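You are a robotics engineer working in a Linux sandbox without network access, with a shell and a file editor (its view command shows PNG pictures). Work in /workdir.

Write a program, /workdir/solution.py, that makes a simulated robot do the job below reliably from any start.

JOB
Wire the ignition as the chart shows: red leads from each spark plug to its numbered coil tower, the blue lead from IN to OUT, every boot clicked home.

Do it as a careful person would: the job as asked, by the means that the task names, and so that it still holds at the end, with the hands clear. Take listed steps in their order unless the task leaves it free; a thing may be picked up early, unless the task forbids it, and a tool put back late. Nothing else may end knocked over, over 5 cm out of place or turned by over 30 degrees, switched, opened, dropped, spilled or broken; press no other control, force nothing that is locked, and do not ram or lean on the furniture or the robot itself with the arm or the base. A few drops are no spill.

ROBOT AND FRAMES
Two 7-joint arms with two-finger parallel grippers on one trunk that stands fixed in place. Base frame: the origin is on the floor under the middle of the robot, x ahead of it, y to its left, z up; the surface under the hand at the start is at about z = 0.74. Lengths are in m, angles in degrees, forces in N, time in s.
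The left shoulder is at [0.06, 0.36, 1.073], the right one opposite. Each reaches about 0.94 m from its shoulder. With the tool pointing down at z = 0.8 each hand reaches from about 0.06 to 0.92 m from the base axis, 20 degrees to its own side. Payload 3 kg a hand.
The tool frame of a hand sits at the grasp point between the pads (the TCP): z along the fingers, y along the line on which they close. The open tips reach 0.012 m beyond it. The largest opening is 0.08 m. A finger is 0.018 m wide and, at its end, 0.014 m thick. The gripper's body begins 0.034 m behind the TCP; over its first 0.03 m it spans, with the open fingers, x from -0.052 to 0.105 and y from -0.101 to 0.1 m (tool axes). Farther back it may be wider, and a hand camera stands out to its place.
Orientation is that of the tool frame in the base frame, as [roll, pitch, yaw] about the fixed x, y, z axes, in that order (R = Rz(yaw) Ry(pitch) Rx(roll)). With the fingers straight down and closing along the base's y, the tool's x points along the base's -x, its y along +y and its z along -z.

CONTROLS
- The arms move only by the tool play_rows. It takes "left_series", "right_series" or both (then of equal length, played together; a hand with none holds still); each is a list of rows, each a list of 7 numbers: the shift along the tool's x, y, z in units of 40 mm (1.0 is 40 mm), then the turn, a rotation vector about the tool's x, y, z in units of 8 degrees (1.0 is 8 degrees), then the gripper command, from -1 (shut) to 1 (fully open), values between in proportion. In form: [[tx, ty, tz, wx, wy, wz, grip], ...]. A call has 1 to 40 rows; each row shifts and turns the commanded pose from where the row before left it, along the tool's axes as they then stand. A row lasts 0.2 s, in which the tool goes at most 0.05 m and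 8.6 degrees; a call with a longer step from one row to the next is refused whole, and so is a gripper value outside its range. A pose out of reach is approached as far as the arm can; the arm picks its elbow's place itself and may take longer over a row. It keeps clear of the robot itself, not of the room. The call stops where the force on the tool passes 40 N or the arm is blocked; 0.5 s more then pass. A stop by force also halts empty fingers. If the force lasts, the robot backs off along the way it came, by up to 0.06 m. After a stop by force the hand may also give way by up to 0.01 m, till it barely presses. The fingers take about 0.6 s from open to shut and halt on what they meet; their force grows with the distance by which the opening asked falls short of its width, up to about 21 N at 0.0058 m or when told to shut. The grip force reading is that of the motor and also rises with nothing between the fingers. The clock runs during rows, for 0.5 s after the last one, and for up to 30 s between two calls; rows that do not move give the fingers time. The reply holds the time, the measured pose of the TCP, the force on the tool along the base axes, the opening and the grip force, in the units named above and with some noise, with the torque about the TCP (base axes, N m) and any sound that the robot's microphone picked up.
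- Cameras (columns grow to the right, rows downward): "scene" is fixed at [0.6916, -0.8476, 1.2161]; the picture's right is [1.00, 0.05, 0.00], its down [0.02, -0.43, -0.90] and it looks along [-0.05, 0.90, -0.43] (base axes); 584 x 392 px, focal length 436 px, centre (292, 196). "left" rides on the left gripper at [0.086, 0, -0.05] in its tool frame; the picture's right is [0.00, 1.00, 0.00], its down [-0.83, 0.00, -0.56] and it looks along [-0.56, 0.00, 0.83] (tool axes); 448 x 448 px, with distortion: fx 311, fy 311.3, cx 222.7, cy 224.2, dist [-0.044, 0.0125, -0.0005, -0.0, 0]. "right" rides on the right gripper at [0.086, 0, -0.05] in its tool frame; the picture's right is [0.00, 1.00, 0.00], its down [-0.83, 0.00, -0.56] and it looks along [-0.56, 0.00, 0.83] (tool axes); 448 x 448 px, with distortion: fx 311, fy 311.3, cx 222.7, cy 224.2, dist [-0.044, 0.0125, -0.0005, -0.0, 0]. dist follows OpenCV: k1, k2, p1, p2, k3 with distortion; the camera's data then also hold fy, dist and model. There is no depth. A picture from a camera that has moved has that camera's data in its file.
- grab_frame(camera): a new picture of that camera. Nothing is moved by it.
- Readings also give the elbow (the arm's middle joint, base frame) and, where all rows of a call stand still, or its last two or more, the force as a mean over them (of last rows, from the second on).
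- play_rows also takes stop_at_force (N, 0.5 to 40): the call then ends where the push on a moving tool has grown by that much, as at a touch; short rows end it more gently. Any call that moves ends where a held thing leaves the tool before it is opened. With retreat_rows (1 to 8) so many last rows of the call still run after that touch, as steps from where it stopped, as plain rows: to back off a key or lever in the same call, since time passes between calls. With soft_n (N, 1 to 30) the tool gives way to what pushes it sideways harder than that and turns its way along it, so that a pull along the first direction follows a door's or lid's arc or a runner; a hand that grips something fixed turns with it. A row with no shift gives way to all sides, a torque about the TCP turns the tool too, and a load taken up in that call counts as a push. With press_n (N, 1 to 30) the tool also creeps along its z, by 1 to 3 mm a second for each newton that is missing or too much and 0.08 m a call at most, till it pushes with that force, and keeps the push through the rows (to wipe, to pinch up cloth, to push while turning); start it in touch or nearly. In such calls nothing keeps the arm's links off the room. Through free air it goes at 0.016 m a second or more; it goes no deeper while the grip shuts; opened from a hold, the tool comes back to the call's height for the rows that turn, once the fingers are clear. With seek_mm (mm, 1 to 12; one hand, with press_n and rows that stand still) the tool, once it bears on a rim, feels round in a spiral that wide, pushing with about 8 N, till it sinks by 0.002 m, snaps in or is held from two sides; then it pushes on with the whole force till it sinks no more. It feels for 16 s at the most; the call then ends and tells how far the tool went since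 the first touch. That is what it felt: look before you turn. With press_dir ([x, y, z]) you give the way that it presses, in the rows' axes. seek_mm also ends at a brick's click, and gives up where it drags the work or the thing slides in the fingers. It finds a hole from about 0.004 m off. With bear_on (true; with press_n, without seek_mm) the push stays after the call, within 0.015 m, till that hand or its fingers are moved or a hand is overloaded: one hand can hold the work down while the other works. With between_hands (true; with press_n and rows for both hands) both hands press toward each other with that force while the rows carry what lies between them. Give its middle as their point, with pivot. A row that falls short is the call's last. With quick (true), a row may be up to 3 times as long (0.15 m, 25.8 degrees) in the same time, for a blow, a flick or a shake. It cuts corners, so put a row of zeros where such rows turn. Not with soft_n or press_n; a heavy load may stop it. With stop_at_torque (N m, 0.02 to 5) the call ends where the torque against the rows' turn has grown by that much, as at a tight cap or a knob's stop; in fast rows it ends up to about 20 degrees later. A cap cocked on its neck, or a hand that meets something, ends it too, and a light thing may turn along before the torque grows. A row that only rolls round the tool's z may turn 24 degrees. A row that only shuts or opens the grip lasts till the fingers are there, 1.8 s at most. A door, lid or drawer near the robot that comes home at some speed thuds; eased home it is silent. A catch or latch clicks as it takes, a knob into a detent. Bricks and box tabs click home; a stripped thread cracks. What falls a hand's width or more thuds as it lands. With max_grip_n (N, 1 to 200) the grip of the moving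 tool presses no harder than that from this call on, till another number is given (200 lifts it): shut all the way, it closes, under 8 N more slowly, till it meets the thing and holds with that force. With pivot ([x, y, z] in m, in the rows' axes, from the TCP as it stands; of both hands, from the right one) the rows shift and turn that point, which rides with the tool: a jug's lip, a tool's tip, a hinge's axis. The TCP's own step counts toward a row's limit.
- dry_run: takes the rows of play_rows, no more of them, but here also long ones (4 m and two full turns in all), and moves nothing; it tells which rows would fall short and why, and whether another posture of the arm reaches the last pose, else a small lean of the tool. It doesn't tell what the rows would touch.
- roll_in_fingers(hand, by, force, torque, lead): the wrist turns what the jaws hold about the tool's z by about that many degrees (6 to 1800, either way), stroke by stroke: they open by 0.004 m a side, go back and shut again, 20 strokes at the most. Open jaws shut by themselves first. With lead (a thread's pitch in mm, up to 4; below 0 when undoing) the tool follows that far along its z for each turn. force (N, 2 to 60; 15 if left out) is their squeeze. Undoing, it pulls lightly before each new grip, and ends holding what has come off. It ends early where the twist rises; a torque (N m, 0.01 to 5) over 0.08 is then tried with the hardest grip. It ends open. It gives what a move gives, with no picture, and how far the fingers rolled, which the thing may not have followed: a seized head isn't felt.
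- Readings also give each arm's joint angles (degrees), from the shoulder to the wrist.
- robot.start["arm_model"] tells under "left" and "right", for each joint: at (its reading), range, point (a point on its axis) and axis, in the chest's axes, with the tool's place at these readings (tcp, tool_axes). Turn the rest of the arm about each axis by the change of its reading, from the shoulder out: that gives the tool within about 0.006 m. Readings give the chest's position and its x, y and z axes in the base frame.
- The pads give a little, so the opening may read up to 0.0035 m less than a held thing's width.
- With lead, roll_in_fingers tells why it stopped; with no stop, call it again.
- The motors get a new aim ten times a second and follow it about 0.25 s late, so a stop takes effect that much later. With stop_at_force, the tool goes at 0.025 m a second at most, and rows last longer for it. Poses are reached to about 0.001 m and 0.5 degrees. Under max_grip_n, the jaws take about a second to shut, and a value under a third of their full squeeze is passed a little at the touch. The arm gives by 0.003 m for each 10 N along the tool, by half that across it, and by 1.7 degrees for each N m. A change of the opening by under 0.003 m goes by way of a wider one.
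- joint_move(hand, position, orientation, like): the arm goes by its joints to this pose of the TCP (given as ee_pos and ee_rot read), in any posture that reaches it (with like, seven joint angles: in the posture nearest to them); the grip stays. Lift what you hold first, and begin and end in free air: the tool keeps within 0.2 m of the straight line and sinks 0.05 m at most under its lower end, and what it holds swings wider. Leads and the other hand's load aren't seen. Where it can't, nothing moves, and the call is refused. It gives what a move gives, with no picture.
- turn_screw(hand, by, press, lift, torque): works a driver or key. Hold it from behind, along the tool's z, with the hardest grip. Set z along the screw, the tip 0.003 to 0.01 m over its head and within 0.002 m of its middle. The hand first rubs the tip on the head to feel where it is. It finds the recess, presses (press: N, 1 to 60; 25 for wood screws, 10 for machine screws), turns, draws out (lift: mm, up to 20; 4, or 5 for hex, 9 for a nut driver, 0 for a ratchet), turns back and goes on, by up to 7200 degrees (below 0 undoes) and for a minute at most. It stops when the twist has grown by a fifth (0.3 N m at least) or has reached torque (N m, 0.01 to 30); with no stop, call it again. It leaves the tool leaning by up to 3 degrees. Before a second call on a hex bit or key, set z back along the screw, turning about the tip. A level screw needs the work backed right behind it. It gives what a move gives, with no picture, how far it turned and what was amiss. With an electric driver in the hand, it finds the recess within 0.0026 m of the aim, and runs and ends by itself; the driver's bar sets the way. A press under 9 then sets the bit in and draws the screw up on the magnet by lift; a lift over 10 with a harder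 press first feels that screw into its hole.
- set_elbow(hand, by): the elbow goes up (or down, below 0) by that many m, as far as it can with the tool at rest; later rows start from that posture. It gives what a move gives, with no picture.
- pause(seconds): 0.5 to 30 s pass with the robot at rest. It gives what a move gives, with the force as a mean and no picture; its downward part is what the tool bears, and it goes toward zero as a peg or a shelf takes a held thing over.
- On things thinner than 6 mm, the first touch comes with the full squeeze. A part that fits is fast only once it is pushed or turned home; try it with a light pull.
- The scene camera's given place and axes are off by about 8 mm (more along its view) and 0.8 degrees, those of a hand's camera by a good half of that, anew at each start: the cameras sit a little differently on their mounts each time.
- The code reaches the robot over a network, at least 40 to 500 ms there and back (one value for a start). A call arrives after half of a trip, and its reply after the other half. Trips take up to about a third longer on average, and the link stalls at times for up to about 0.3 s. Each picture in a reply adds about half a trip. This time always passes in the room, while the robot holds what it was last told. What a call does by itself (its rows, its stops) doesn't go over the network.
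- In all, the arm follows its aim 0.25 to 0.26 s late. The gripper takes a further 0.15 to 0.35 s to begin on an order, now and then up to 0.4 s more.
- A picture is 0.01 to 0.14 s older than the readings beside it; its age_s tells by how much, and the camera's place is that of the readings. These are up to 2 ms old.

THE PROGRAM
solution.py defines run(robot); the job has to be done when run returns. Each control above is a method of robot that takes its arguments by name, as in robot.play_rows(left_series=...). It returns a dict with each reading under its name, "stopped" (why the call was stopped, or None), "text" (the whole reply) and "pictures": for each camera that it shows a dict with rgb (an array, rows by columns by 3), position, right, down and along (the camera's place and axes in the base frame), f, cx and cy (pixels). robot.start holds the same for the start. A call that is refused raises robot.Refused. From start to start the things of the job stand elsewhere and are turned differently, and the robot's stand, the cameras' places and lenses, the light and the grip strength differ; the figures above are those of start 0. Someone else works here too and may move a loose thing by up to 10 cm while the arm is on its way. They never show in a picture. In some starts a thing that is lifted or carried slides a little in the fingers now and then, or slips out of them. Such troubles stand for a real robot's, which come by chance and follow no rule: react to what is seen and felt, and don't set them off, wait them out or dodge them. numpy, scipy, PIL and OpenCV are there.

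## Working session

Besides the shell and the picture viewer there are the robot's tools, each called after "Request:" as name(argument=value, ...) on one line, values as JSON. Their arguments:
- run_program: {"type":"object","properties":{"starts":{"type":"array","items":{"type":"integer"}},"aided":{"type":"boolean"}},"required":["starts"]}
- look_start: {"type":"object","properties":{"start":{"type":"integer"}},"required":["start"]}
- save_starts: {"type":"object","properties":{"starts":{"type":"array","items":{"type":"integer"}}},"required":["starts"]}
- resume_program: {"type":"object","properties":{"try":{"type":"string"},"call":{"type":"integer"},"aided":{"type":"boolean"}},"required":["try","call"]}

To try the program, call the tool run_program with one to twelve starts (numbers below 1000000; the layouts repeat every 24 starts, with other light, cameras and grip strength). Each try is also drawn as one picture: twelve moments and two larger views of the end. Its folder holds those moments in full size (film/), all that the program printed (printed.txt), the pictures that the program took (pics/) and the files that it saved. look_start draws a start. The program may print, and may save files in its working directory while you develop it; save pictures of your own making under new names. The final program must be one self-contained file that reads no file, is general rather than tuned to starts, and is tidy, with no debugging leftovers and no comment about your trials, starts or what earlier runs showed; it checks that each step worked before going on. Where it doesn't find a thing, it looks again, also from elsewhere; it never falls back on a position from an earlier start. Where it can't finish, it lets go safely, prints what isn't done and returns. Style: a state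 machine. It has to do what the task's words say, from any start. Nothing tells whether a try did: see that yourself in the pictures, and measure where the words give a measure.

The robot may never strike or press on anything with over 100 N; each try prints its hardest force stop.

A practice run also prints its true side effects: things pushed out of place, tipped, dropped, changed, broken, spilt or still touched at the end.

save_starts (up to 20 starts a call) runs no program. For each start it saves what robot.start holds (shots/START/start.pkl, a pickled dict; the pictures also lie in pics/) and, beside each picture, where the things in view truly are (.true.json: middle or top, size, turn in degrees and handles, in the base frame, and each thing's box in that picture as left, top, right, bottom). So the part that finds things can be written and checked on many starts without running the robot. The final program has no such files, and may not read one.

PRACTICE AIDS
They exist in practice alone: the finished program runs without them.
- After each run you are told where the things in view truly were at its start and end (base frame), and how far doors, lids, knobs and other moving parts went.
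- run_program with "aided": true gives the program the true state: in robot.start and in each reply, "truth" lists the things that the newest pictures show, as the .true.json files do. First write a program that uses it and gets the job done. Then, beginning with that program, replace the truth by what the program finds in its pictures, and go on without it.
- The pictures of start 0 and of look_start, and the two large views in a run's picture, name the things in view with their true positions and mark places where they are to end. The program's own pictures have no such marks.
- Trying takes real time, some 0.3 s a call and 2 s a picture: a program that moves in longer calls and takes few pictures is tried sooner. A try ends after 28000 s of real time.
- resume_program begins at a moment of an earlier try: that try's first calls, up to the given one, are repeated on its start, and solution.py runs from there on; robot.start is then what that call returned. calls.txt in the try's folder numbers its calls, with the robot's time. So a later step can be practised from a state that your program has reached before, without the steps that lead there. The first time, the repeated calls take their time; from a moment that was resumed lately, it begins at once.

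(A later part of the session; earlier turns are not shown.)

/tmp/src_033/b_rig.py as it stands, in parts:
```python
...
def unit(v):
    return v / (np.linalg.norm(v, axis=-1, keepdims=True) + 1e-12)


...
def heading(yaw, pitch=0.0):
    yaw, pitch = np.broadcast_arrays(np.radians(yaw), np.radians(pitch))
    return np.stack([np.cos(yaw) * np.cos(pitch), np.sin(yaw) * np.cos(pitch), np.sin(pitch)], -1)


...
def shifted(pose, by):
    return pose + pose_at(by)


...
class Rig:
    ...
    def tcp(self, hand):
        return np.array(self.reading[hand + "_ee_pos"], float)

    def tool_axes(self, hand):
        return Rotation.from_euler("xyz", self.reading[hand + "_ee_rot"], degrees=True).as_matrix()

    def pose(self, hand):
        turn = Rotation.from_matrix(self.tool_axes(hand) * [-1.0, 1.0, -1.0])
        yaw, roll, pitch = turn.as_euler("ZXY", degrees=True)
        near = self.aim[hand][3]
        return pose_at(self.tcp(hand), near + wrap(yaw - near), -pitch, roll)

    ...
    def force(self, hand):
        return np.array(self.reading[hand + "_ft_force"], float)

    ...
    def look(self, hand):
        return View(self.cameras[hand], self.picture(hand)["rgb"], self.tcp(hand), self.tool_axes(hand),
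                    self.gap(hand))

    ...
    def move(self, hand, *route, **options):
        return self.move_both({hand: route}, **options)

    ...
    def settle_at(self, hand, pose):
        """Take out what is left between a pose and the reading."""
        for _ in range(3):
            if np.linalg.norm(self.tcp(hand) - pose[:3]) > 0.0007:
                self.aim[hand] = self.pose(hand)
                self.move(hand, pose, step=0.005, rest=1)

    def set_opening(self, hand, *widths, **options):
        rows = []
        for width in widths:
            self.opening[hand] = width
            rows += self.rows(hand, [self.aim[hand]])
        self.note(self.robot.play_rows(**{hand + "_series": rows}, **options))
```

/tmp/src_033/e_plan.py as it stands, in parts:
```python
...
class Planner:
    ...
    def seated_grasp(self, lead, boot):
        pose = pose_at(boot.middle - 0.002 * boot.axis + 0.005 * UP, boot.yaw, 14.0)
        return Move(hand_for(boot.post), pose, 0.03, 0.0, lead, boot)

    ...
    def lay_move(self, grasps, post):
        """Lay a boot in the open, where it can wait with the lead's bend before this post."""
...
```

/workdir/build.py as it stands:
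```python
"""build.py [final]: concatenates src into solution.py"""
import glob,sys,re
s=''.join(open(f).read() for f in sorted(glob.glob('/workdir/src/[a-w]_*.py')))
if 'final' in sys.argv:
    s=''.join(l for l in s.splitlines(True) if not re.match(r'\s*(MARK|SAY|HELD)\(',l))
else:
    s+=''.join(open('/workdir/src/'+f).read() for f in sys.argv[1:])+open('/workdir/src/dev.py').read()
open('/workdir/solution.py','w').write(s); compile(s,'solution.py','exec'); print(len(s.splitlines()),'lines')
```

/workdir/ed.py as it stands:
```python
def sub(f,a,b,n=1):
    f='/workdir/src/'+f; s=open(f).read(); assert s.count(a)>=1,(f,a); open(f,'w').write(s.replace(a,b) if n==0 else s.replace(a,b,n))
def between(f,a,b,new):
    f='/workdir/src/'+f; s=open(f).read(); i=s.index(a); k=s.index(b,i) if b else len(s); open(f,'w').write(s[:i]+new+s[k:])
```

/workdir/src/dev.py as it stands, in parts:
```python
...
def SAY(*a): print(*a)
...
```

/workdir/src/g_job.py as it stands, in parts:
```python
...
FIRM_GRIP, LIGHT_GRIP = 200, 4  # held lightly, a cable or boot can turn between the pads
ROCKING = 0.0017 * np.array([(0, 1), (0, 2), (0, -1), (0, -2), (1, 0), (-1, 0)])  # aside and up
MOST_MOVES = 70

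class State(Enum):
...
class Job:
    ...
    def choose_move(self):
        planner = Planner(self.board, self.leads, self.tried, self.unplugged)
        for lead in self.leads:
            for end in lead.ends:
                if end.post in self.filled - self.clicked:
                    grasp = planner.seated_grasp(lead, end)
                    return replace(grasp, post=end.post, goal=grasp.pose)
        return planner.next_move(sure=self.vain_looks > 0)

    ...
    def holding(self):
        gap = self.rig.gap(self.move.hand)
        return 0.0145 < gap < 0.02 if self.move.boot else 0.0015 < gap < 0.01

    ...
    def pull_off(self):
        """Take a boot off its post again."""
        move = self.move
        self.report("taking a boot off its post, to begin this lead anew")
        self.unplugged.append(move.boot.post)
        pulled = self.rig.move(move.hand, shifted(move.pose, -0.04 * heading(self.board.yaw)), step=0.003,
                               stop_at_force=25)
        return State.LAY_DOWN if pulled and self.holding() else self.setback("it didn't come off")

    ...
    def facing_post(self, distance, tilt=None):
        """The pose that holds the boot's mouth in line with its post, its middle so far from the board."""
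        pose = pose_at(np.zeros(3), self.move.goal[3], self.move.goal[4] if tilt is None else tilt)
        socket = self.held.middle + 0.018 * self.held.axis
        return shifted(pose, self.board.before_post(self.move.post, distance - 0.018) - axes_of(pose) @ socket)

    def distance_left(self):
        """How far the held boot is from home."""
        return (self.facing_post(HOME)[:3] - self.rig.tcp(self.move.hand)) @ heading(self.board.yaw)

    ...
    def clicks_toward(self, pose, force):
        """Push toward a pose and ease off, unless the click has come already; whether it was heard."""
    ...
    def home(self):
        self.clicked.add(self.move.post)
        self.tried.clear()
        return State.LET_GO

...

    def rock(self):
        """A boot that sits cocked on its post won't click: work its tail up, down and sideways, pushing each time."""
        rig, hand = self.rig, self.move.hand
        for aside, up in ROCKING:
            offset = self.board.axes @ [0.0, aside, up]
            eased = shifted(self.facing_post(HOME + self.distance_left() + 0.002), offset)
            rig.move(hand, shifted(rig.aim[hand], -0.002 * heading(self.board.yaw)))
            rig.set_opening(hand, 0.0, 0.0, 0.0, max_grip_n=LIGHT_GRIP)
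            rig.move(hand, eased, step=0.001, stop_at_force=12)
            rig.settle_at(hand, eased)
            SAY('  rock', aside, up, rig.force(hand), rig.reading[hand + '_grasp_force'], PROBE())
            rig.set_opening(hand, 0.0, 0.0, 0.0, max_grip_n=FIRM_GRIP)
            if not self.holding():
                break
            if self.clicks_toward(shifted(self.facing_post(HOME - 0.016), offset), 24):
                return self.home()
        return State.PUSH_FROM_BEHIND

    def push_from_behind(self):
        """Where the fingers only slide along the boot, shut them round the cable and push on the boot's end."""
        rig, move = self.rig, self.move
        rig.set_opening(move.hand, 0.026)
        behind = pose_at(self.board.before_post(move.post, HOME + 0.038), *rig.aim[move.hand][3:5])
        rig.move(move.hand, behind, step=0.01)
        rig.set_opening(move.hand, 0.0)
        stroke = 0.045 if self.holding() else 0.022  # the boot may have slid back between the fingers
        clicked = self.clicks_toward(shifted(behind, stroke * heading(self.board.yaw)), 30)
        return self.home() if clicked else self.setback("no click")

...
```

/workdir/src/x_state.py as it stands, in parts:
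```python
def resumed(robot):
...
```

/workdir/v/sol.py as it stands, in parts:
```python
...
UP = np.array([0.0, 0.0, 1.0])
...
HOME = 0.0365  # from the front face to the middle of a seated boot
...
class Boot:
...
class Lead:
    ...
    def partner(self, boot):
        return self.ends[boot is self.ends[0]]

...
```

View /workdir/v/a.png

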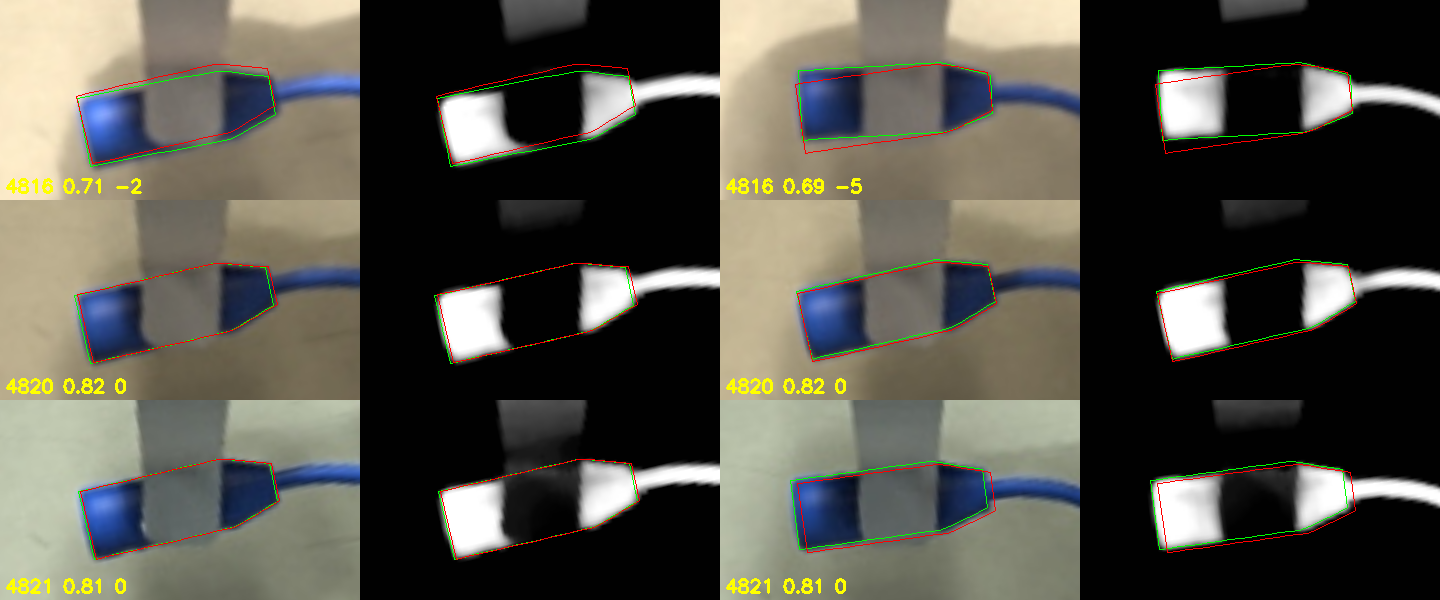

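```bash
cd /workdir && sed -n '/^class Planner/,$p' src/e_plan.py
```

```text
class Planner:
    """Picks the next move from one survey of the table.

    Each lead is first laid along the table's front, its bend before one of its posts. The boot nearer to the
    board goes onto that post; the other then still lies in the open, clear of the leads that are wired already.
    """

    def __init__(self, board, leads, tried, unplugged):
        self.board, self.leads, self.tried, self.unplugged = board, leads, tried, unplugged
        self.spare = [lead for lead in leads if len(lead.loose) == 2]
        self.wiring = lead_balls([lead for lead in leads if not lead.loose])
        seated = [boot_balls(end) for lead in leads for end in lead.ends if end.post is not None]
        self.solid = np.vstack([board_balls(board), *seated])

    def others(self, lead):
        return lead_balls([other for other in self.leads if other is not lead])

    def places(self, depths, sides, yaws):
        """Poses on the table, for all of these distances from its front edge, positions along it and headings."""
        depths, sides, yaws = grid(depths, sides, yaws)
        points = np.column_stack([TABLE_FRONT + depths, sides, np.full(len(yaws), TABLE_Z)])
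        return pose_at(self.board.to_base(points), yaws + self.board.yaw)

    def grasp_cost(self, hand, pose, opening, clutter):
        cost = reach_cost(hand, pose)
        if np.isinf(cost):
            return np.inf
        descent = shifted(pose, np.outer([0.0, 0.02, 0.045], UP))
        solid = np.min(clearances(descent, opening, self.solid))
        jaws, rest = np.min(clearances(descent, opening, clutter), axis=1)
        if solid < 0.004 or jaws < -0.001 or rest < -0.014:
            return np.inf
        repeats = sum(np.linalg.norm(pose[:3] - point) < 0.012 for point in self.tried)
        return float(cost + 0.7 * ramp(solid, 0.012, 0.004) + 2 * ramp(jaws, 0.005, -0.001)
                     + 1.5 * ramp(rest, 0.004, -0.014) + (np.inf if repeats > 2 else repeats))

    def boot_grasps(self, lead, boot, hands):
        """The ways to take a boot from above, with the camera over its cable or over its mouth."""
        if boot.score < 0.55 or abs(boot.pitch) > 25:
            return []
        clutter = lead_balls(self.leads, but=boot)
        own = cKDTree(lead.path_from(boot)[:4]).query(clutter[:, :3])[0] < 1e-6
        moves = []
        for hand, turn, lean in product(hands, (-360, -180, 0, 180, 360), (-12, 0, 8, 13, 18, 23)):
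            tilt = -lean if turn % 360 else lean
            options = []
            for along, opening in product((-0.002, -0.007, 0.001), (0.036, 0.028, 0.023)):
                point = boot.middle + along * boot.axis
                pose = pose_at([*point[:2], max(point[2] + 0.006, lowest_tcp(tilt) + 0.001)], boot.yaw + turn, tilt)
                cost = 80 * abs(along + 0.002) + 40 * (0.036 - opening) + 0.02 * abs(lean - 12)
                options.append(Move(hand, pose, opening, cost + self.grasp_cost(hand, pose, opening, clutter[~own]),
                                    lead, boot))
            moves.append(cheapest(options))
        return [move for move in moves if move]

    def cable_grasps(self, lead, index):
        near = lead.path[max(index - 5, 0):index + 6]
        point, way = lead.path[index], unit(lead.path[index + 1] - lead.path[index - 1])
        if abs(way[2]) > 0.45 or self.board.margins(point) < -0.03 or point[2] < TABLE_Z:
            return []
        clutter = lead_balls(self.leads)
        clutter = clutter[cKDTree(near).query(clutter[:, :3])[0] > 1e-6]
        moves = []
        for hand, turn in product(HANDS, (-360, -180, 0, 180, 360)):
            options = []
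            for tilt in (0, -14, 14):
                pose = pose_at([*point[:2], max(point[2] + 0.002, lowest_tcp(tilt) + 0.0005)], yaw_of(way) + turn, tilt)
                cost = 0.04 * abs(tilt) + 0.002 * abs(pose[3]) + self.grasp_cost(hand, pose, 0.02, clutter)
                options.append(Move(hand, pose, 0.02, cost, lead))
            moves.append(cheapest(options))
        return [move for move in moves if move]

    def seated_grasp(self, lead, boot):
        pose = pose_at(boot.middle - 0.002 * boot.axis + 0.005 * UP, boot.yaw, 14.0)
        return Move(hand_for(boot.post), pose, 0.03, 0.0, lead, boot)

    def plug_move(self, lead, boot, post):
        moves = []
        for grasp in self.boot_grasps(lead, boot, [hand_for(post)]):
            facing = np.cos(np.radians(grasp.pose[3] - boot.yaw))
            yaw = self.board.yaw - (facing < 0) * 180 * SIDE[grasp.hand]
            lean = facing * grasp.pose[4] - boot.pitch
            if 6 < lean < 27:
                goal = pose_at(self.board.before_post(post, HOME - 0.008), yaw, facing * lean)
                looped = abs(yaw - grasp.pose[3]) > 180
                cost = grasp.cost + 2 * reach_cost(grasp.hand, goal) + 4 * looped + 0.6 * (facing < 0)
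                moves.append(replace(grasp, post=post, goal=goal, cost=cost))
        return cheapest(moves)

    def route_cost(self, move):
        corners = [lifted(move.pose, move.route[0][2]), *move.route, move.goal]
        poses = np.vstack([np.linspace(*corners[:2], 10), corners[2:]])
        solid, wiring, others = (np.min(clearances(poses, 0.02, things))
                                 for things in (self.solid, self.wiring, self.others(move.lead)))
        if solid < 0.004 or wiring < -0.008:
            return np.inf
        return 2 * ramp(others, 0.002, -0.012) + 0.5 * reach_cost(move.hand, poses).max()

    def best_route(self, moves):
        moves = sorted((move for move in moves if np.isfinite(move.cost)), key=lambda move: move.cost)[:60]
        return cheapest(replace(move, cost=move.cost + self.route_cost(move)) for move in moves)

    def crowding(self, points, things):
        """How hard it would be to take hold at these points."""
        margins = self.board.margins(points)
        return (3 * ramp(gaps(points, things), 0.05, 0.015) + 3 * ramp(gaps(points, self.solid), 0.11, 0.04)
                + ramp(margins, 0.06, 0.035) + 20 * ramp(margins, 0.04, 0.0))

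    def lying_cost(self, points, things):
        """How badly leads along these points would lie among these things, the board and the table's edges."""
        margins = self.board.margins(points).min(axis=-1)
        return (self.crowding(points[:, [0, -1]], things).max(axis=-1)
                + 1.5 * ramp(gaps(points, things).min(axis=-1), 0.02, 0.0)
                + 20 * ramp(gaps(points, self.solid).min(axis=-1), 0.04, 0.0)
                + 20 * ramp(self.board.to_local(points)[..., 0].max(axis=-1), -0.05, -0.02)
                + 2 * ramp(margins, 0.04, 0.01) + 12 * ramp(margins, 0.025, -0.05))

    def carry_move(self, lead, places, costs):
        """Lift a lead by its bend till it hangs, and trail it onto the table at the best of these places."""
        middle = len(lead.path) // 2
        farthest = middle - 4 if lead.overhanging else 4
        grasps = [(abs(offset), grasp) for offset in sorted(range(-farthest, farthest + 1), key=abs)
                  for grasp in self.cable_grasps(lead, middle + offset)][:36]
        if not grasps:
            return None
        touchdowns = laid(resting_shape(lead)[[0, -1]] + [RUN_IN + TRACE_STEP * grasps[0][0], 0], places)
        room = np.minimum(self.board.margins(touchdowns), gaps(touchdowns, self.solid))
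        behind_face = self.board.to_local(touchdowns)[..., 0]
        costs = costs + (10 * ramp(room, 0.04, 0) + 20 * ramp(behind_face, 0.02, 0.08)).sum(axis=1)
        for point in (lead.bend, *self.tried):
            costs = costs + ramp(np.linalg.norm(places[:, :2] - point[:2], axis=1), 0.025, 0.0)
        best = np.argsort(costs)[:400]
        places, costs = places[best], costs[best]
        moves = []
        for (offset, grasp), loop in product(grasps, (-360, 0, 360)):
            across = wrap(grasp.pose[3] - lead.yaw)
            across = np.sign(across) * (np.clip(abs(across), 45, 135) if offset <= 4 else 90)
            goals = places + pose_at(UP * (lowest_tcp(grasp.pose[4]) + 0.002 - TABLE_Z), across + loop, grasp.pose[4])
            routes = np.array(trailing_route(goals, places[:, 3], leg_length(lead.colour) + 0.8 * TRACE_STEP * offset))
            totals = (costs + grasp.cost + 0.1 * offset * min(offset, 4) + np.abs(goals[:, 3] - grasp.pose[3]) / 500
                      + np.maximum(reach_cost(grasp.hand, goals), reach_cost(grasp.hand, routes[0])))
            moves += [replace(grasp, goal=goals[k], route=list(routes[:, k]), cost=totals[k],
                              overhanging=lead.overhanging) for k in np.argsort(totals)[:3]]
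        return self.best_route(moves)

    def drag_move(self, lead):
        """Slide a lead whose bend can't be taken, so that the bend comes into the open."""
        middle, grasps = len(lead.path) // 2, []
        for index in sorted(range(3, len(lead.path) - 3, 2), key=lambda k: abs(k - middle)):
            if len(grasps) < 16:
                grasps += [replace(grasp, cost=grasp.cost + 0.1 * abs(index - middle))
                           for grasp in self.cable_grasps(lead, index)]
        lengths, yaws = grid([0.06, 0.09, 0.12, 0.16], np.arange(0, 360, 15))
        shifts = lengths[:, None] * heading(yaws)
        costs = (3 * lengths + self.crowding(lead.bend + shifts, self.others(lead))
                 + 0.5 * self.lying_cost(lead.points + shifts[:, None], self.wiring))
        moves = []
        for grasp, k in product(grasps, np.argsort(costs)[:20]):
            goal = shifted(grasp.pose, shifts[k] + UP * (lowest_tcp(grasp.pose[4]) + 0.002 - grasp.pose[2]))
            if self.board.margins(goal[:3]) > 0.03 and reach_cost(grasp.hand, goal) < np.inf:
                moves += [replace(grasp, goal=goal, route=[lifted(goal, height)],
                                  cost=grasp.cost + costs[k] + 10 * (height - DRAG_Z)) for height in (DRAG_Z, CARRY_Z)]
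        return self.best_route(moves)

    def lay_move(self, grasps, post):
        """Lay a boot in the open, where it can wait with the lead's bend before this post."""
        moves = []
        for grasp in grasps:
            lead, boot, side = grasp.lead, grasp.boot, self.board.side_of_mate(post)
            spans = np.array([0.45, 0.4, 0.35, 0.3, 0.25]) * CABLE_LENGTH[lead.colour]
            places = self.places([0.055, 0.07, 0.09, 0.11, 0.125], POST_Y[post] + side * spans, [65 * side])
            things = np.vstack([self.others(lead), boot_balls(lead.partner(boot))])
            tilt = np.clip(grasp.pose[4] - np.cos(np.radians(grasp.pose[3] - boot.yaw)) * boot.pitch, -25, 23)
            goals = places + pose_at(UP * (lowest_tcp(tilt) + 0.002 - TABLE_Z), grasp.pose[3] - boot.yaw, tilt)
            costs = (grasp.cost + self.crowding(places[:, :3], things) + reach_cost(grasp.hand, goals)
                     - 3 * side * self.board.to_local(places[:, :3])[:, 1])
            moves += [replace(grasp, goal=goal, route=[lifted(goal, CARRY_Z)], cost=cost)
                      for goal, cost in zip(goals, costs)]
        return self.best_route(moves)

    def covering(self, lead):
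        """The spare leads that lie across this one."""
        above = []
        for other in self.spare:
            distance, nearest = cKDTree(other.path[:, :2]).query(lead.path[:, :2])
            if (other.path[nearest, 2] - lead.path[:, 2])[distance < 0.006].sum() > 0.002:
                above.append(other)
        return above

    def intrusion(self, points, pair):
        """How far these points reach into the stretch of table before a pair of posts."""
        x, y, _ = np.moveaxis(self.board.to_local(points), -1, 0)
        return np.minimum(POST_Y[pair[0]] - y, y - POST_Y[pair[1]]) - 0.025 * ramp(x, -0.12, -0.18)

    def in_the_way(self, lead, pair, room):
        """The other spare leads that lie in the room this one needs, would be buried by it, or may slide off."""
        return [other for other in self.spare if other is not lead
                and (gaps(other.points, room).min() < 0.025 or self.intrusion(other.bend, pair) > -0.03
                     or self.intrusion(other.points, pair).max() > 0.05
                     or self.board.margins(other.points[[0, -1]]).min() < 0.0)]

    def parking_move(self, lead, pair, room):
        """Put a spare lead aside."""
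        places = self.places(np.arange(0.04, 0.25, 0.02), np.arange(TABLE_Y[0] + 0.04, TABLE_Y[1] - 0.03, 0.02),
                             np.arange(-120, 121, 15))
        shape, others = resting_shape(lead), self.others(lead)
        points, touchdowns = laid(shape, places), laid(shape[[0, -1]] + [RUN_IN, 0], places)
        costs = (self.lying_cost(points, others) + self.crowding(places[:, :3], others)
                 + ramp(gaps(touchdowns, others), 0.04, 0.0).sum(axis=1)
                 + 20 * ramp(gaps(points, room).min(axis=1), 0.06, 0.02)
                 + 20 * ramp(self.intrusion(points, pair).max(axis=1), -0.07, -0.02)
                 + 3 * ramp(self.intrusion(points, (PLUGS[0], TOWERS[-1])).max(axis=1), -0.12, 0.05))
        return self.carry_move(lead, places, np.where(costs < 15, costs, np.inf))

    def waiting_cost(self, middles, yaws, post):
        """How badly boots would lie so while the lead's other boot goes onto this post; under 1 will do."""
        side, length = self.board.side_of_mate(post), CABLE_LENGTH[seated_boot(self.board, post).colour]
        spans = side * (self.board.to_local(middles)[..., 1] - POST_Y[post]) / length
        return np.max([np.abs(spans - 0.5) / 0.16, np.abs(wrap(side * (yaws - self.board.yaw) - 72)) / 62,
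                       np.abs(self.board.margins(middles) - 0.072) / 0.058, 2 - gaps(middles, self.wiring) / 0.03], 0)

    def first_plug(self, lead, post):
        """The move that puts a spare lead onto this post, if its other boot lies where it can wait."""
        waiting, boot = sorted(lead.ends, key=lambda end: self.board.to_local(end.middle)[0])
        laid_out = (45 < self.board.side_of_mate(post) * wrap(lead.yaw - self.board.yaw) < 115
                    and self.waiting_cost(waiting.middle, waiting.yaw, post) < 1 + 0.25 * ramp(len(self.tried), 3, 8))
        return self.plug_move(lead, boot, post) if laid_out and waiting.score and not self.covering(lead) else None

    def laying_out(self, lead, post):
        """The places for a lead that goes onto this post first, and how bad each is."""
        side = self.board.side_of_mate(post)
        depths, slides, yaws = np.arange(0.03, 0.11, 0.005), np.arange(-0.06, 0.065, 0.01), np.arange(60, 91, 5)
        places = self.places(depths, POST_Y[post] + side * slides, side * yaws)
        points = laid(resting_shape(lead)[::int(side)], places)
        first, waiting = (pose_at(points[:, end], yaw_of(points[:, end] - points[:, near]), 13.0)
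                          for end, near in ((0, 2), (-1, -3)))
        trail = np.linspace(points[:, 1], points[:, 0] + RUN_IN * heading(places[:, 3]), 7, axis=1)
        return places, (self.lying_cost(points, self.wiring) + np.abs(grid(depths, slides, yaws)[2] - 80) / 40
                        + 3 * self.waiting_cost(waiting[:, :3], waiting[:, 3], post) ** 2
                        + 6 * ramp(gaps(first, self.solid), 0.13, 0.085)
                        + 5 * ramp(gaps(trail, self.wiring).min(axis=1), 0.035, 0.01)
                        + 2 * np.minimum(reach_cost(hand_for(post), first), 3))

    def starting_move(self, pair):
        """The next step toward getting a lead onto one of these posts."""
        colour = seated_boot(self.board, pair[0]).colour
        options = []
        for lead, post in product([lead for lead in self.spare if lead.colour == colour], pair):
            places, costs = self.laying_out(lead, post)
            shape, move, room = resting_shape(lead), self.first_plug(lead, post), lead.points
            cost = 8 * ramp((shape - hairpin(colour)).std(), 0.024, 0.016)  # curled leads go first, while there is room
            if not move:
                move, room = self.carry_move(lead, places, costs), laid(shape * [1.25, 1], places[np.argmin(costs)])
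                cost += 3.0 + 1.5 * len(self.covering(lead))
            blocking = self.in_the_way(lead, pair, room)
            cost += (move.cost if move else costs.min() + 6) + 2.5 * len(blocking) + 6 * self.unplugged.count(post)
            options.append((cost, lead, move, blocking, room))
        for _, lead, move, blocking, room in sorted(options, key=lambda option: option[0]):
            if blocking:
                parkings = [self.parking_move(other, pair, room) for other in blocking]
                move = cheapest(replace(m, cost=m.cost + 3 * len(self.covering(m.lead))) for m in parkings if m)
            move = move or cheapest(self.drag_move(other) for other in blocking or [lead])
            if move:
                return move
        return None

    def finishing_move(self, lead, sure):
        """Plug in the second boot of a lead; if that can't be done, take the first one off to begin anew."""
        boot = lead.loose[0]
        seated = lead.partner(boot)
        post = self.board.mate(seated.post)
        rival = next((other for other in self.leads for end in other.ends if end.post == post), None)
        if rival:
            move, sure = None, min(rival.loose[0].score, boot.score) > 0.75
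        else:
            move = self.plug_move(lead, boot, post)
            if not move and len(self.tried) < 3:
                move = self.lay_move(self.boot_grasps(lead, boot, HANDS), seated.post)
        return move or (self.lay_move([self.seated_grasp(lead, seated)], seated.post) if sure else None)

    def next_move(self, sure):
        """Red leads go on from right to left, but last the one whose posts are close: its loop takes most room."""
        begun = [lead for lead in self.leads if len(lead.loose) == 1]
        move = cheapest(self.finishing_move(lead, sure) for lead in begun)
        if move or (begun and not sure):
            return move
        taken = {end.post for lead in self.leads for end in lead.ends}
        *red, blue = self.board.pairs()
        red.sort(key=lambda pair: (np.ptp(POST_Y[list(pair)]) < 0.19, POST_Y[list(pair)].sum()))
        for pairs in (red, [blue]):
            pair = next((pair for pair in pairs if not taken & set(pair)), None)
            move = pair and self.starting_move(pair)
            if move or (pair and not sure):
                return move
        return None
```

```bash
cd /workdir && python - <<'E'
from ed import *
between('g_job.py','    def rock(self):','    def push_from_behind(self):','''    def rock(self):
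        """A boot that sits cocked on its post won't click: ease the grip, lift or lower its tail, and push again."""
        rig, hand = self.rig, self.move.hand
        for rise in np.outer([1, 0, -1, 2, -2], 0.0017 * UP):
            eased = shifted(self.facing_post(HOME + self.distance_left() + 0.002), rise)
            rig.move(hand, shifted(rig.aim[hand], -0.002 * heading(self.board.yaw)))
            rig.squeeze(hand, LIGHT_GRIP)
            rig.move(hand, eased, step=0.001, stop_at_force=12)
            rig.settle_at(hand, eased)
            SAY('  rock', rise[2], rig.force(hand), rig.reading[hand + '_grasp_force'], PROBE())
            rig.squeeze(hand, FIRM_GRIP)
            if not self.holding():
                break
            if self.clicks_toward(shifted(self.facing_post(HOME - 0.016), rise), 24):
                return self.home()
        return State.PUSH_FROM_BEHIND

''')
between('g_job.py','ROCKING =','MOST_MOVES','')
sub('g_job.py','''                    grasp = planner.seated_grasp(lead, end)
                    return replace(grasp, post=end.post, goal=grasp.pose)
''','''                    return planner.reseating_move(lead, end)
''')
sub('g_job.py','taking a boot off its post, to begin this lead anew','taking a boot off its post, to begin anew')
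open('src/b_rig.py','a').write('''
    def squeeze(self, hand, force):
        """Change the force of a shut hand's grip, and give the fingers time."""
        self.set_opening(hand, 0.0, 0.0, 0.0, max_grip_n=force)
''')
sub('e_plan.py','''        repeats = sum(np.linalg.norm(pose[:3] - point) < 0.012 for point in self.tried)
''','''        repeats = self.repeats(pose)
''')
sub('e_plan.py','''    def grasp_cost(self''','''    def repeats(self, pose):
        """How often the fingers have been here since the last click."""
        return sum(np.linalg.norm(pose[:3] - point) < 0.012 for point in self.tried)

    def grasp_cost(self''')
sub('e_plan.py','''    def next_move(self''','''    def reseating_move(self, lead, boot):
        """Push home anew a boot that sits on its post without a click; after two such tries, take it off."""
        grasp, other_post = self.seated_grasp(lead, boot), lead.partner(boot).post
        taking_off = (self.repeats(grasp.pose) >= 2
                      and self.lay_move([grasp], boot.post if other_post is None else other_post))
        return taking_off or replace(grasp, post=boot.post, goal=grasp.pose)

    def next_move(self''')
E
cat > src/x_stuck2.py <<'E'

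def run(robot):
    job = resumed(robot); rig = job.rig; m = job.move; h = m.hand; m.post = 9; m.boot = m.lead.ends[0]
    def nearest():
        rig.look('right')
        return min([t for t in REC.truth or [] if 'boot' in t['name']], key=lambda t: np.linalg.norm(np.subtract(t['centre'], rig.tcp(h))))
    global PROBE
    def PROBE():
        t = nearest(); return rig.tcp(h).tolist(), t['centre'], t['yaw'], t['tilt']
    t = nearest(); R = rig.tool_axes(h); m.goal[4] = 5
    job.held = Boot('blue', (t['centre'] - rig.tcp(h)) @ R * [1, 0, 1], unit(heading(t['yaw'] + 90, t['tilt'] - 90) @ R * [1, 0, 1]))
    state = State.PUSH
    while state is not State.DONE and job.moves_made < 8:
        if state is State.ROCK and not job.unplugged: state = State.PUSH_FROM_BEHIND
        state = getattr(job, state.name.lower())()
E
sed 's/not job.unplugged/not job.moves_made/' src/x_stuck2.py > src/x_stuck3.py
python build.py x_state.py x_stuck2.py
```

```text
1775 lines
```

Request:
resume_program(try="033_start4816", call=560, aided=true)

```text
start 4816: the program ran to its end; ended at 1746 s after 188 calls; force stops 0; side effects: none; picture: runs/038_start4816/film.png
truly, at the start (base frame, m): red lead middle [0.62, 0.147, 0.744]; black lead boot middle [0.582, 0.266, 0.749], turned 1.0 degrees; black lead boot middle [0.654, 0.267, 0.749], turned 1.0 degrees; red lead middle [0.732, -0.172, 0.753]; black lead boot middle [0.651, -0.079, 0.749], turned 24.0 degrees; black lead boot middle [0.717, -0.05, 0.749], turned 24.0 degrees; red lead middle [0.618, -0.175, 0.744]; black lead boot middle [0.558, -0.285, 0.749], turned 168.0 degrees; black lead boot middle [0.628, -0.3, 0.749], turned 168.0 degrees; red lead middle [0.752, 0.272, 0.744]; black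 lead boot middle [0.696, 0.161, 0.749], turned 170.0 degrees; black lead boot middle [0.767, 0.148, 0.749], turned 170.0 degrees; blue lead middle [0.697, -0.325, 0.744]; blue lead boot middle [0.699, -0.225, 0.749], turned -22.0 degrees; blue lead boot middle [0.766, -0.252, 0.749], turned -22.0 degrees
truly, at the end (base frame, m): red lead middle [0.691, -0.047, 0.775]; black lead boot middle [0.788, 0.086, 0.795], turned -90.0 degrees; black lead boot middle [0.788, -0.179, 0.795], turned -90.0 degrees; red lead middle [0.693, 0.005, 0.779]; black lead boot middle [0.788, 0.146, 0.795], turned -90.0 degrees; black lead boot middle [0.788, -0.134, 0.795], turned -90.0 degrees; red lead middle [0.671, -0.03, 0.782]; black lead boot middle [0.788, -0.089, 0.795], turned -90.0 degrees; black lead boot middle [0.788, 0.026, 0.795], turned -90.0 degrees; red lead middle [0.686, 0.08, 0.778]; black lead boot middle [0.788, -0.044, 0.795], turned -90.0 degrees; black lead boot middle [0.788, 0.206, 0.795], turned -90.0 degrees; blue lead middle [0.697, -0.268, 0.779]; blue lead boot middle [0.788, -0.224, 0.795], turned -90.0 degrees; blue lead boot middle [0.788, -0.309, 0.795], turned -90.0 degrees
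END filled [0, 1, 2, 3, 4, 5, 6, 7, 8, 9] clicked [0, 1, 2, 3, 4, 5, 6, 7, 8, 9] moves 5 real 370 cpu 87
```

```bash
cd /workdir && cat runs/038*/say.txt; python build.py x_state.py x_stuck3.py
```

```text
  push 24 -0.7 0.0164 [-3.6  1.6  0.9] []
  push 30 32.4 0.0033 [-6.   1.7  0.8] []
right hand, blue lead: no click; looking again
  heard []
S0 t=1390 #26 r[P1,P6]c3 r[P2,P7]c4 r[P3,P5]c4 r[P0,P4]c5 b[P8,P9]c4
> right blue REPLUG9 (0.786 -0.310 0.800 y-0 t14) op30 c0.0 -> (0.786 -0.310 0.800 y-0 t14)
  down [ 0.6 -0.3 -0.3  0.   0.1  0.1] [-0.3  0.   0.2]
  gap 0.0164 38.1 [-0.3 -0.5 -0.5]
  loosen 11.5 [-1.1 -0.4  0.5] []
  push 24 -1.7 0.0164 [-5.2  0.8  0.2] []
  push 30 32.9 0.0038 [-5.3 -0.5  1.3] []
right hand, blue lead: no click; looking again
  heard []
S1 t=1449 #55 r[P1,P6]c2 r[P3,P5]c4 r[P2,P7]c4 r[P0,P4]c6 b[P8,0.00]c19
NO MOVE
  heard []
S2 t=1468 #67 r[P1,P6]c3 r[P3,P5]c5 r[P2,P7]c5 r[P0,P4]c5 b[P8,0.94]c16
> right blue RElay (0.786 -0.225 0.800 y-0 t14) op30 c-1.7 -> (0.634 -0.357 0.756 y-65 t14)
  down [-0.2 -0.2  0.3 -0.2  0.2  0.1] [-0.6 -0.3  0.5]
  gap 0.0166 37.9 [2.1 2.8 0.4]
right hand, blue lead: taking a boot off its post, to begin anew
  laid True [ 0. -0.  0.] 0.0167
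  heard ['pop']
S3 t=1522 #92 r[P1,P6]c2 r[P2,P7]c4 r[P3,P5]c4 r[P0,P4]c6 b[1.00,0.97]c11
> right blue carry85 (0.546 -0.250 0.752 y46 t0) op20 c1.8 -> (0.589 -0.299 0.754 y167 t0)
  hover [ 0.2 -0.2  0. ] 0 True None
  down [-0.3  0.2  0.7  0.1 -0.  -0. ] [ 0.  -0.1  0. ]
  gap 0.0043 8.0 [ 0.4  0.  -0.4]
  laid True [0. 0. 1.] 0.0044
  overhang 0 0
  heard []
S4 t=1593 #122 r[P1,P6]c3 r[P2,P7]c4 r[P3,P5]c4 r[P0,P4]c5 b[0.94,0.92]c10
> right blue PLUG9 (0.638 -0.161 0.755 y92 t13) op36 c1.3 -> (0.796 -0.310 0.795 y-0 t13)
  hover [-0.7  1.8  0. ] -1 True 0.88
  down [ 1.3 -0.3  0.8  0.   0.  -0.1] [0.1 0.  0.9]
  gap 0.017 42.1 [ 0.1 -0.4  1.2]
  inspect 0.72 seen-held [-1.  -1.7] 0 | true-seen [0.1 0.3 0.6] -0
  pre [ 0.9 -1.   0.3 -0.1  0.1  0. ]
  pre [ 0.3 -0.4 -0.3 -0.2 -0.3 -0.3]
  in 0.6 [-5.1  2.2  1.5] []
  push 24 -0.5 0.0168 [-2.2  3.6  0.4] ['snap']
  heard ['snap']
S5 t=1664 #155 r[P1,P6]c3 r[P3,P5]c4 r[P2,P7]c4 r[P0,P4]c6 b[P9,0.94]c9
> right blue PLUG8 (0.577 -0.157 0.755 y108 t13) op36 c0.0 -> (0.796 -0.225 0.795 y-0 t13)
  hover [-0.4  1.1  0. ] 0 True 0.88
  down [-0.2 -0.   0.3 -0.1  0.1 -0.2] [-0.2 -0.6  0.3]
  gap 0.0167 42.1 [1.4 1.1 0.3]
  inspect 0.73 seen-held [-1.  -1.2] 0 | true-seen [0.9 0.1 1.3] 0
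  pre [-0.3  0.2 -0.8 -0.  -0.2 -0.1]
  pre [ 0.3  0.6  0.2 -0.  -0.1 -0.1]
  in 0.5 [ 1.  -0.7  0.5] []
  push 24 -1.2 0.0167 [-0.2 -0.4 -0.1] ['snap']
  heard ['snap']
S6 t=1734 #187 r[P3,P5]c4 r[P2,P7]c4 r[P1,P6]c4 r[P0,P4]c6 b[P8,P9]c2
All five leads are wired and clicked home.
END filled [0, 1, 2, 3, 4, 5, 6, 7, 8, 9] clicked [0, 1, 2, 3, 4, 5, 6, 7, 8, 9] moves 5
1775 lines
```

Request:
resume_program(try="033_start4816", call=560, aided=true)

```text
start 4816: the program ran to its end; ended at 1462 s after 60 calls; force stops 0; side effects: none; picture: runs/039_start4816/film.png
truly, at the start (base frame, m): red lead middle [0.62, 0.147, 0.744]; black lead boot middle [0.582, 0.266, 0.749], turned 1.0 degrees; black lead boot middle [0.654, 0.267, 0.749], turned 1.0 degrees; red lead middle [0.732, -0.172, 0.753]; black lead boot middle [0.651, -0.079, 0.749], turned 24.0 degrees; black lead boot middle [0.717, -0.05, 0.749], turned 24.0 degrees; red lead middle [0.618, -0.175, 0.744]; black lead boot middle [0.558, -0.285, 0.749], turned 168.0 degrees; black lead boot middle [0.628, -0.3, 0.749], turned 168.0 degrees; red lead middle [0.752, 0.272, 0.744]; black lead boot middle [0.696, 0.161, 0.749], turned 170.0 degrees; black lead boot middle [0.767, 0.148, 0.749], turned 170.0 degrees; blue lead middle [0.697, -0.325, 0.744]; blue lead boot middle [0.699, -0.225, 0.749], turned -22.0 degrees; blue lead boot middle [0.766, -0.252, 0.749], turned -22.0 degrees
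truly, at the end (base frame, m): red lead middle [0.691, -0.047, 0.775]; black lead boot middle [0.788, 0.086, 0.795], turned -90.0 degrees; black lead boot middle [0.788, -0.179, 0.795], turned -90.0 degrees; red lead middle [0.693, 0.005, 0.779]; black lead boot middle [0.788, 0.146, 0.795], turned -90.0 degrees; black lead boot middle [0.788, -0.134, 0.795], turned -90.0 degrees; red lead middle [0.671, -0.03, 0.782]; black lead boot middle [0.788, -0.089, 0.795], turned -90.0 degrees; black lead boot middle [0.788, 0.026, 0.795], turned -90.0 degrees; red lead middle [0.686, 0.08, 0.778]; black lead boot middle [0.788, -0.044, 0.795], turned -90.0 degrees; black lead boot middle [0.788, 0.206, 0.795], turned -90.0 degrees; blue lead middle [0.696, -0.265, 0.78]; blue lead boot middle [0.788, -0.224, 0.795], turned -90.0 degrees; blue lead boot middle [0.788, -0.309, 0.795], turned -90.0 degrees
END filled [0, 1, 2, 3, 4, 5, 6, 7, 8, 9] clicked [0, 1, 2, 3, 4, 5, 6, 7, 8, 9] moves 1 real 96 cpu 26
```

```bash
cd /workdir && cat runs/039*/say.txt
```

```text
  push 24 -0.7 0.0164 [-2.6  1.8  0.5] []
  push 30 32.1 0.0034 [-6.2  1.7  1.6] []
right hand, blue lead: no click; looking again
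  heard []
S0 t=1390 #26 r[P1,P6]c2 r[P2,P7]c3 r[P3,P5]c4 r[P0,P4]c5 b[P8,P9]c3
> right blue REPLUG9 (0.786 -0.310 0.800 y-0 t14) op30 c0.0 -> (0.786 -0.310 0.800 y-0 t14)
  down [ 0.8 -0.3 -0.4 -0.  -0.2 -0.1] [-0.3  0.  -0.8]
  gap 0.0166 42.1 [-0.3  0.2 -0.4]
  loosen 11.5 [-0.5  0.1 -1.1] []
  push 24 -1.5 0.0166 [-3.6  0.9  1.3] []
  rock 0.0017 [0.3 2.  0.4] 6.4 ([0.7853, -0.3094, 0.8015], [0.785, -0.31, 0.794], -89.0, 94)
  push 24 -2.2 0.0166 [-3.8 -1.8  2.2] ['snap']
  heard ['snap']
S1 t=1450 #59 r[P1,P6]c3 r[P2,P7]c3 r[P3,P5]c4 r[P0,P4]c5 b[P8,P9]c2
All five leads are wired and clicked home.
END filled [0, 1, 2, 3, 4, 5, 6, 7, 8, 9] clicked [0, 1, 2, 3, 4, 5, 6, 7, 8, 9] moves 1
```

```bash
cd /workdir && python build.py final && awk 'length>120' solution.py; grep -n "SAY\|MARK\|PROBE\|HELD\|open(" solution.py; python -m pyflakes solution.py 2>&1 | head; python -c "import ast;ast.parse(open('solution.py').read())"; cp solution.py /tmp/solution_040.py; rm -rf /tmp/src_040; cp -r src /tmp/src_040; free -g; df -h /workdir | tail -1
```

```text
1662 lines
python3.13: No module named pyflakes
               total        used        free      shared  buff/cache   available
Mem:               3           0           3           0           0           3
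Swap:              0           0           0
/dev/vda        252G  7.7G   74G  10% /
```

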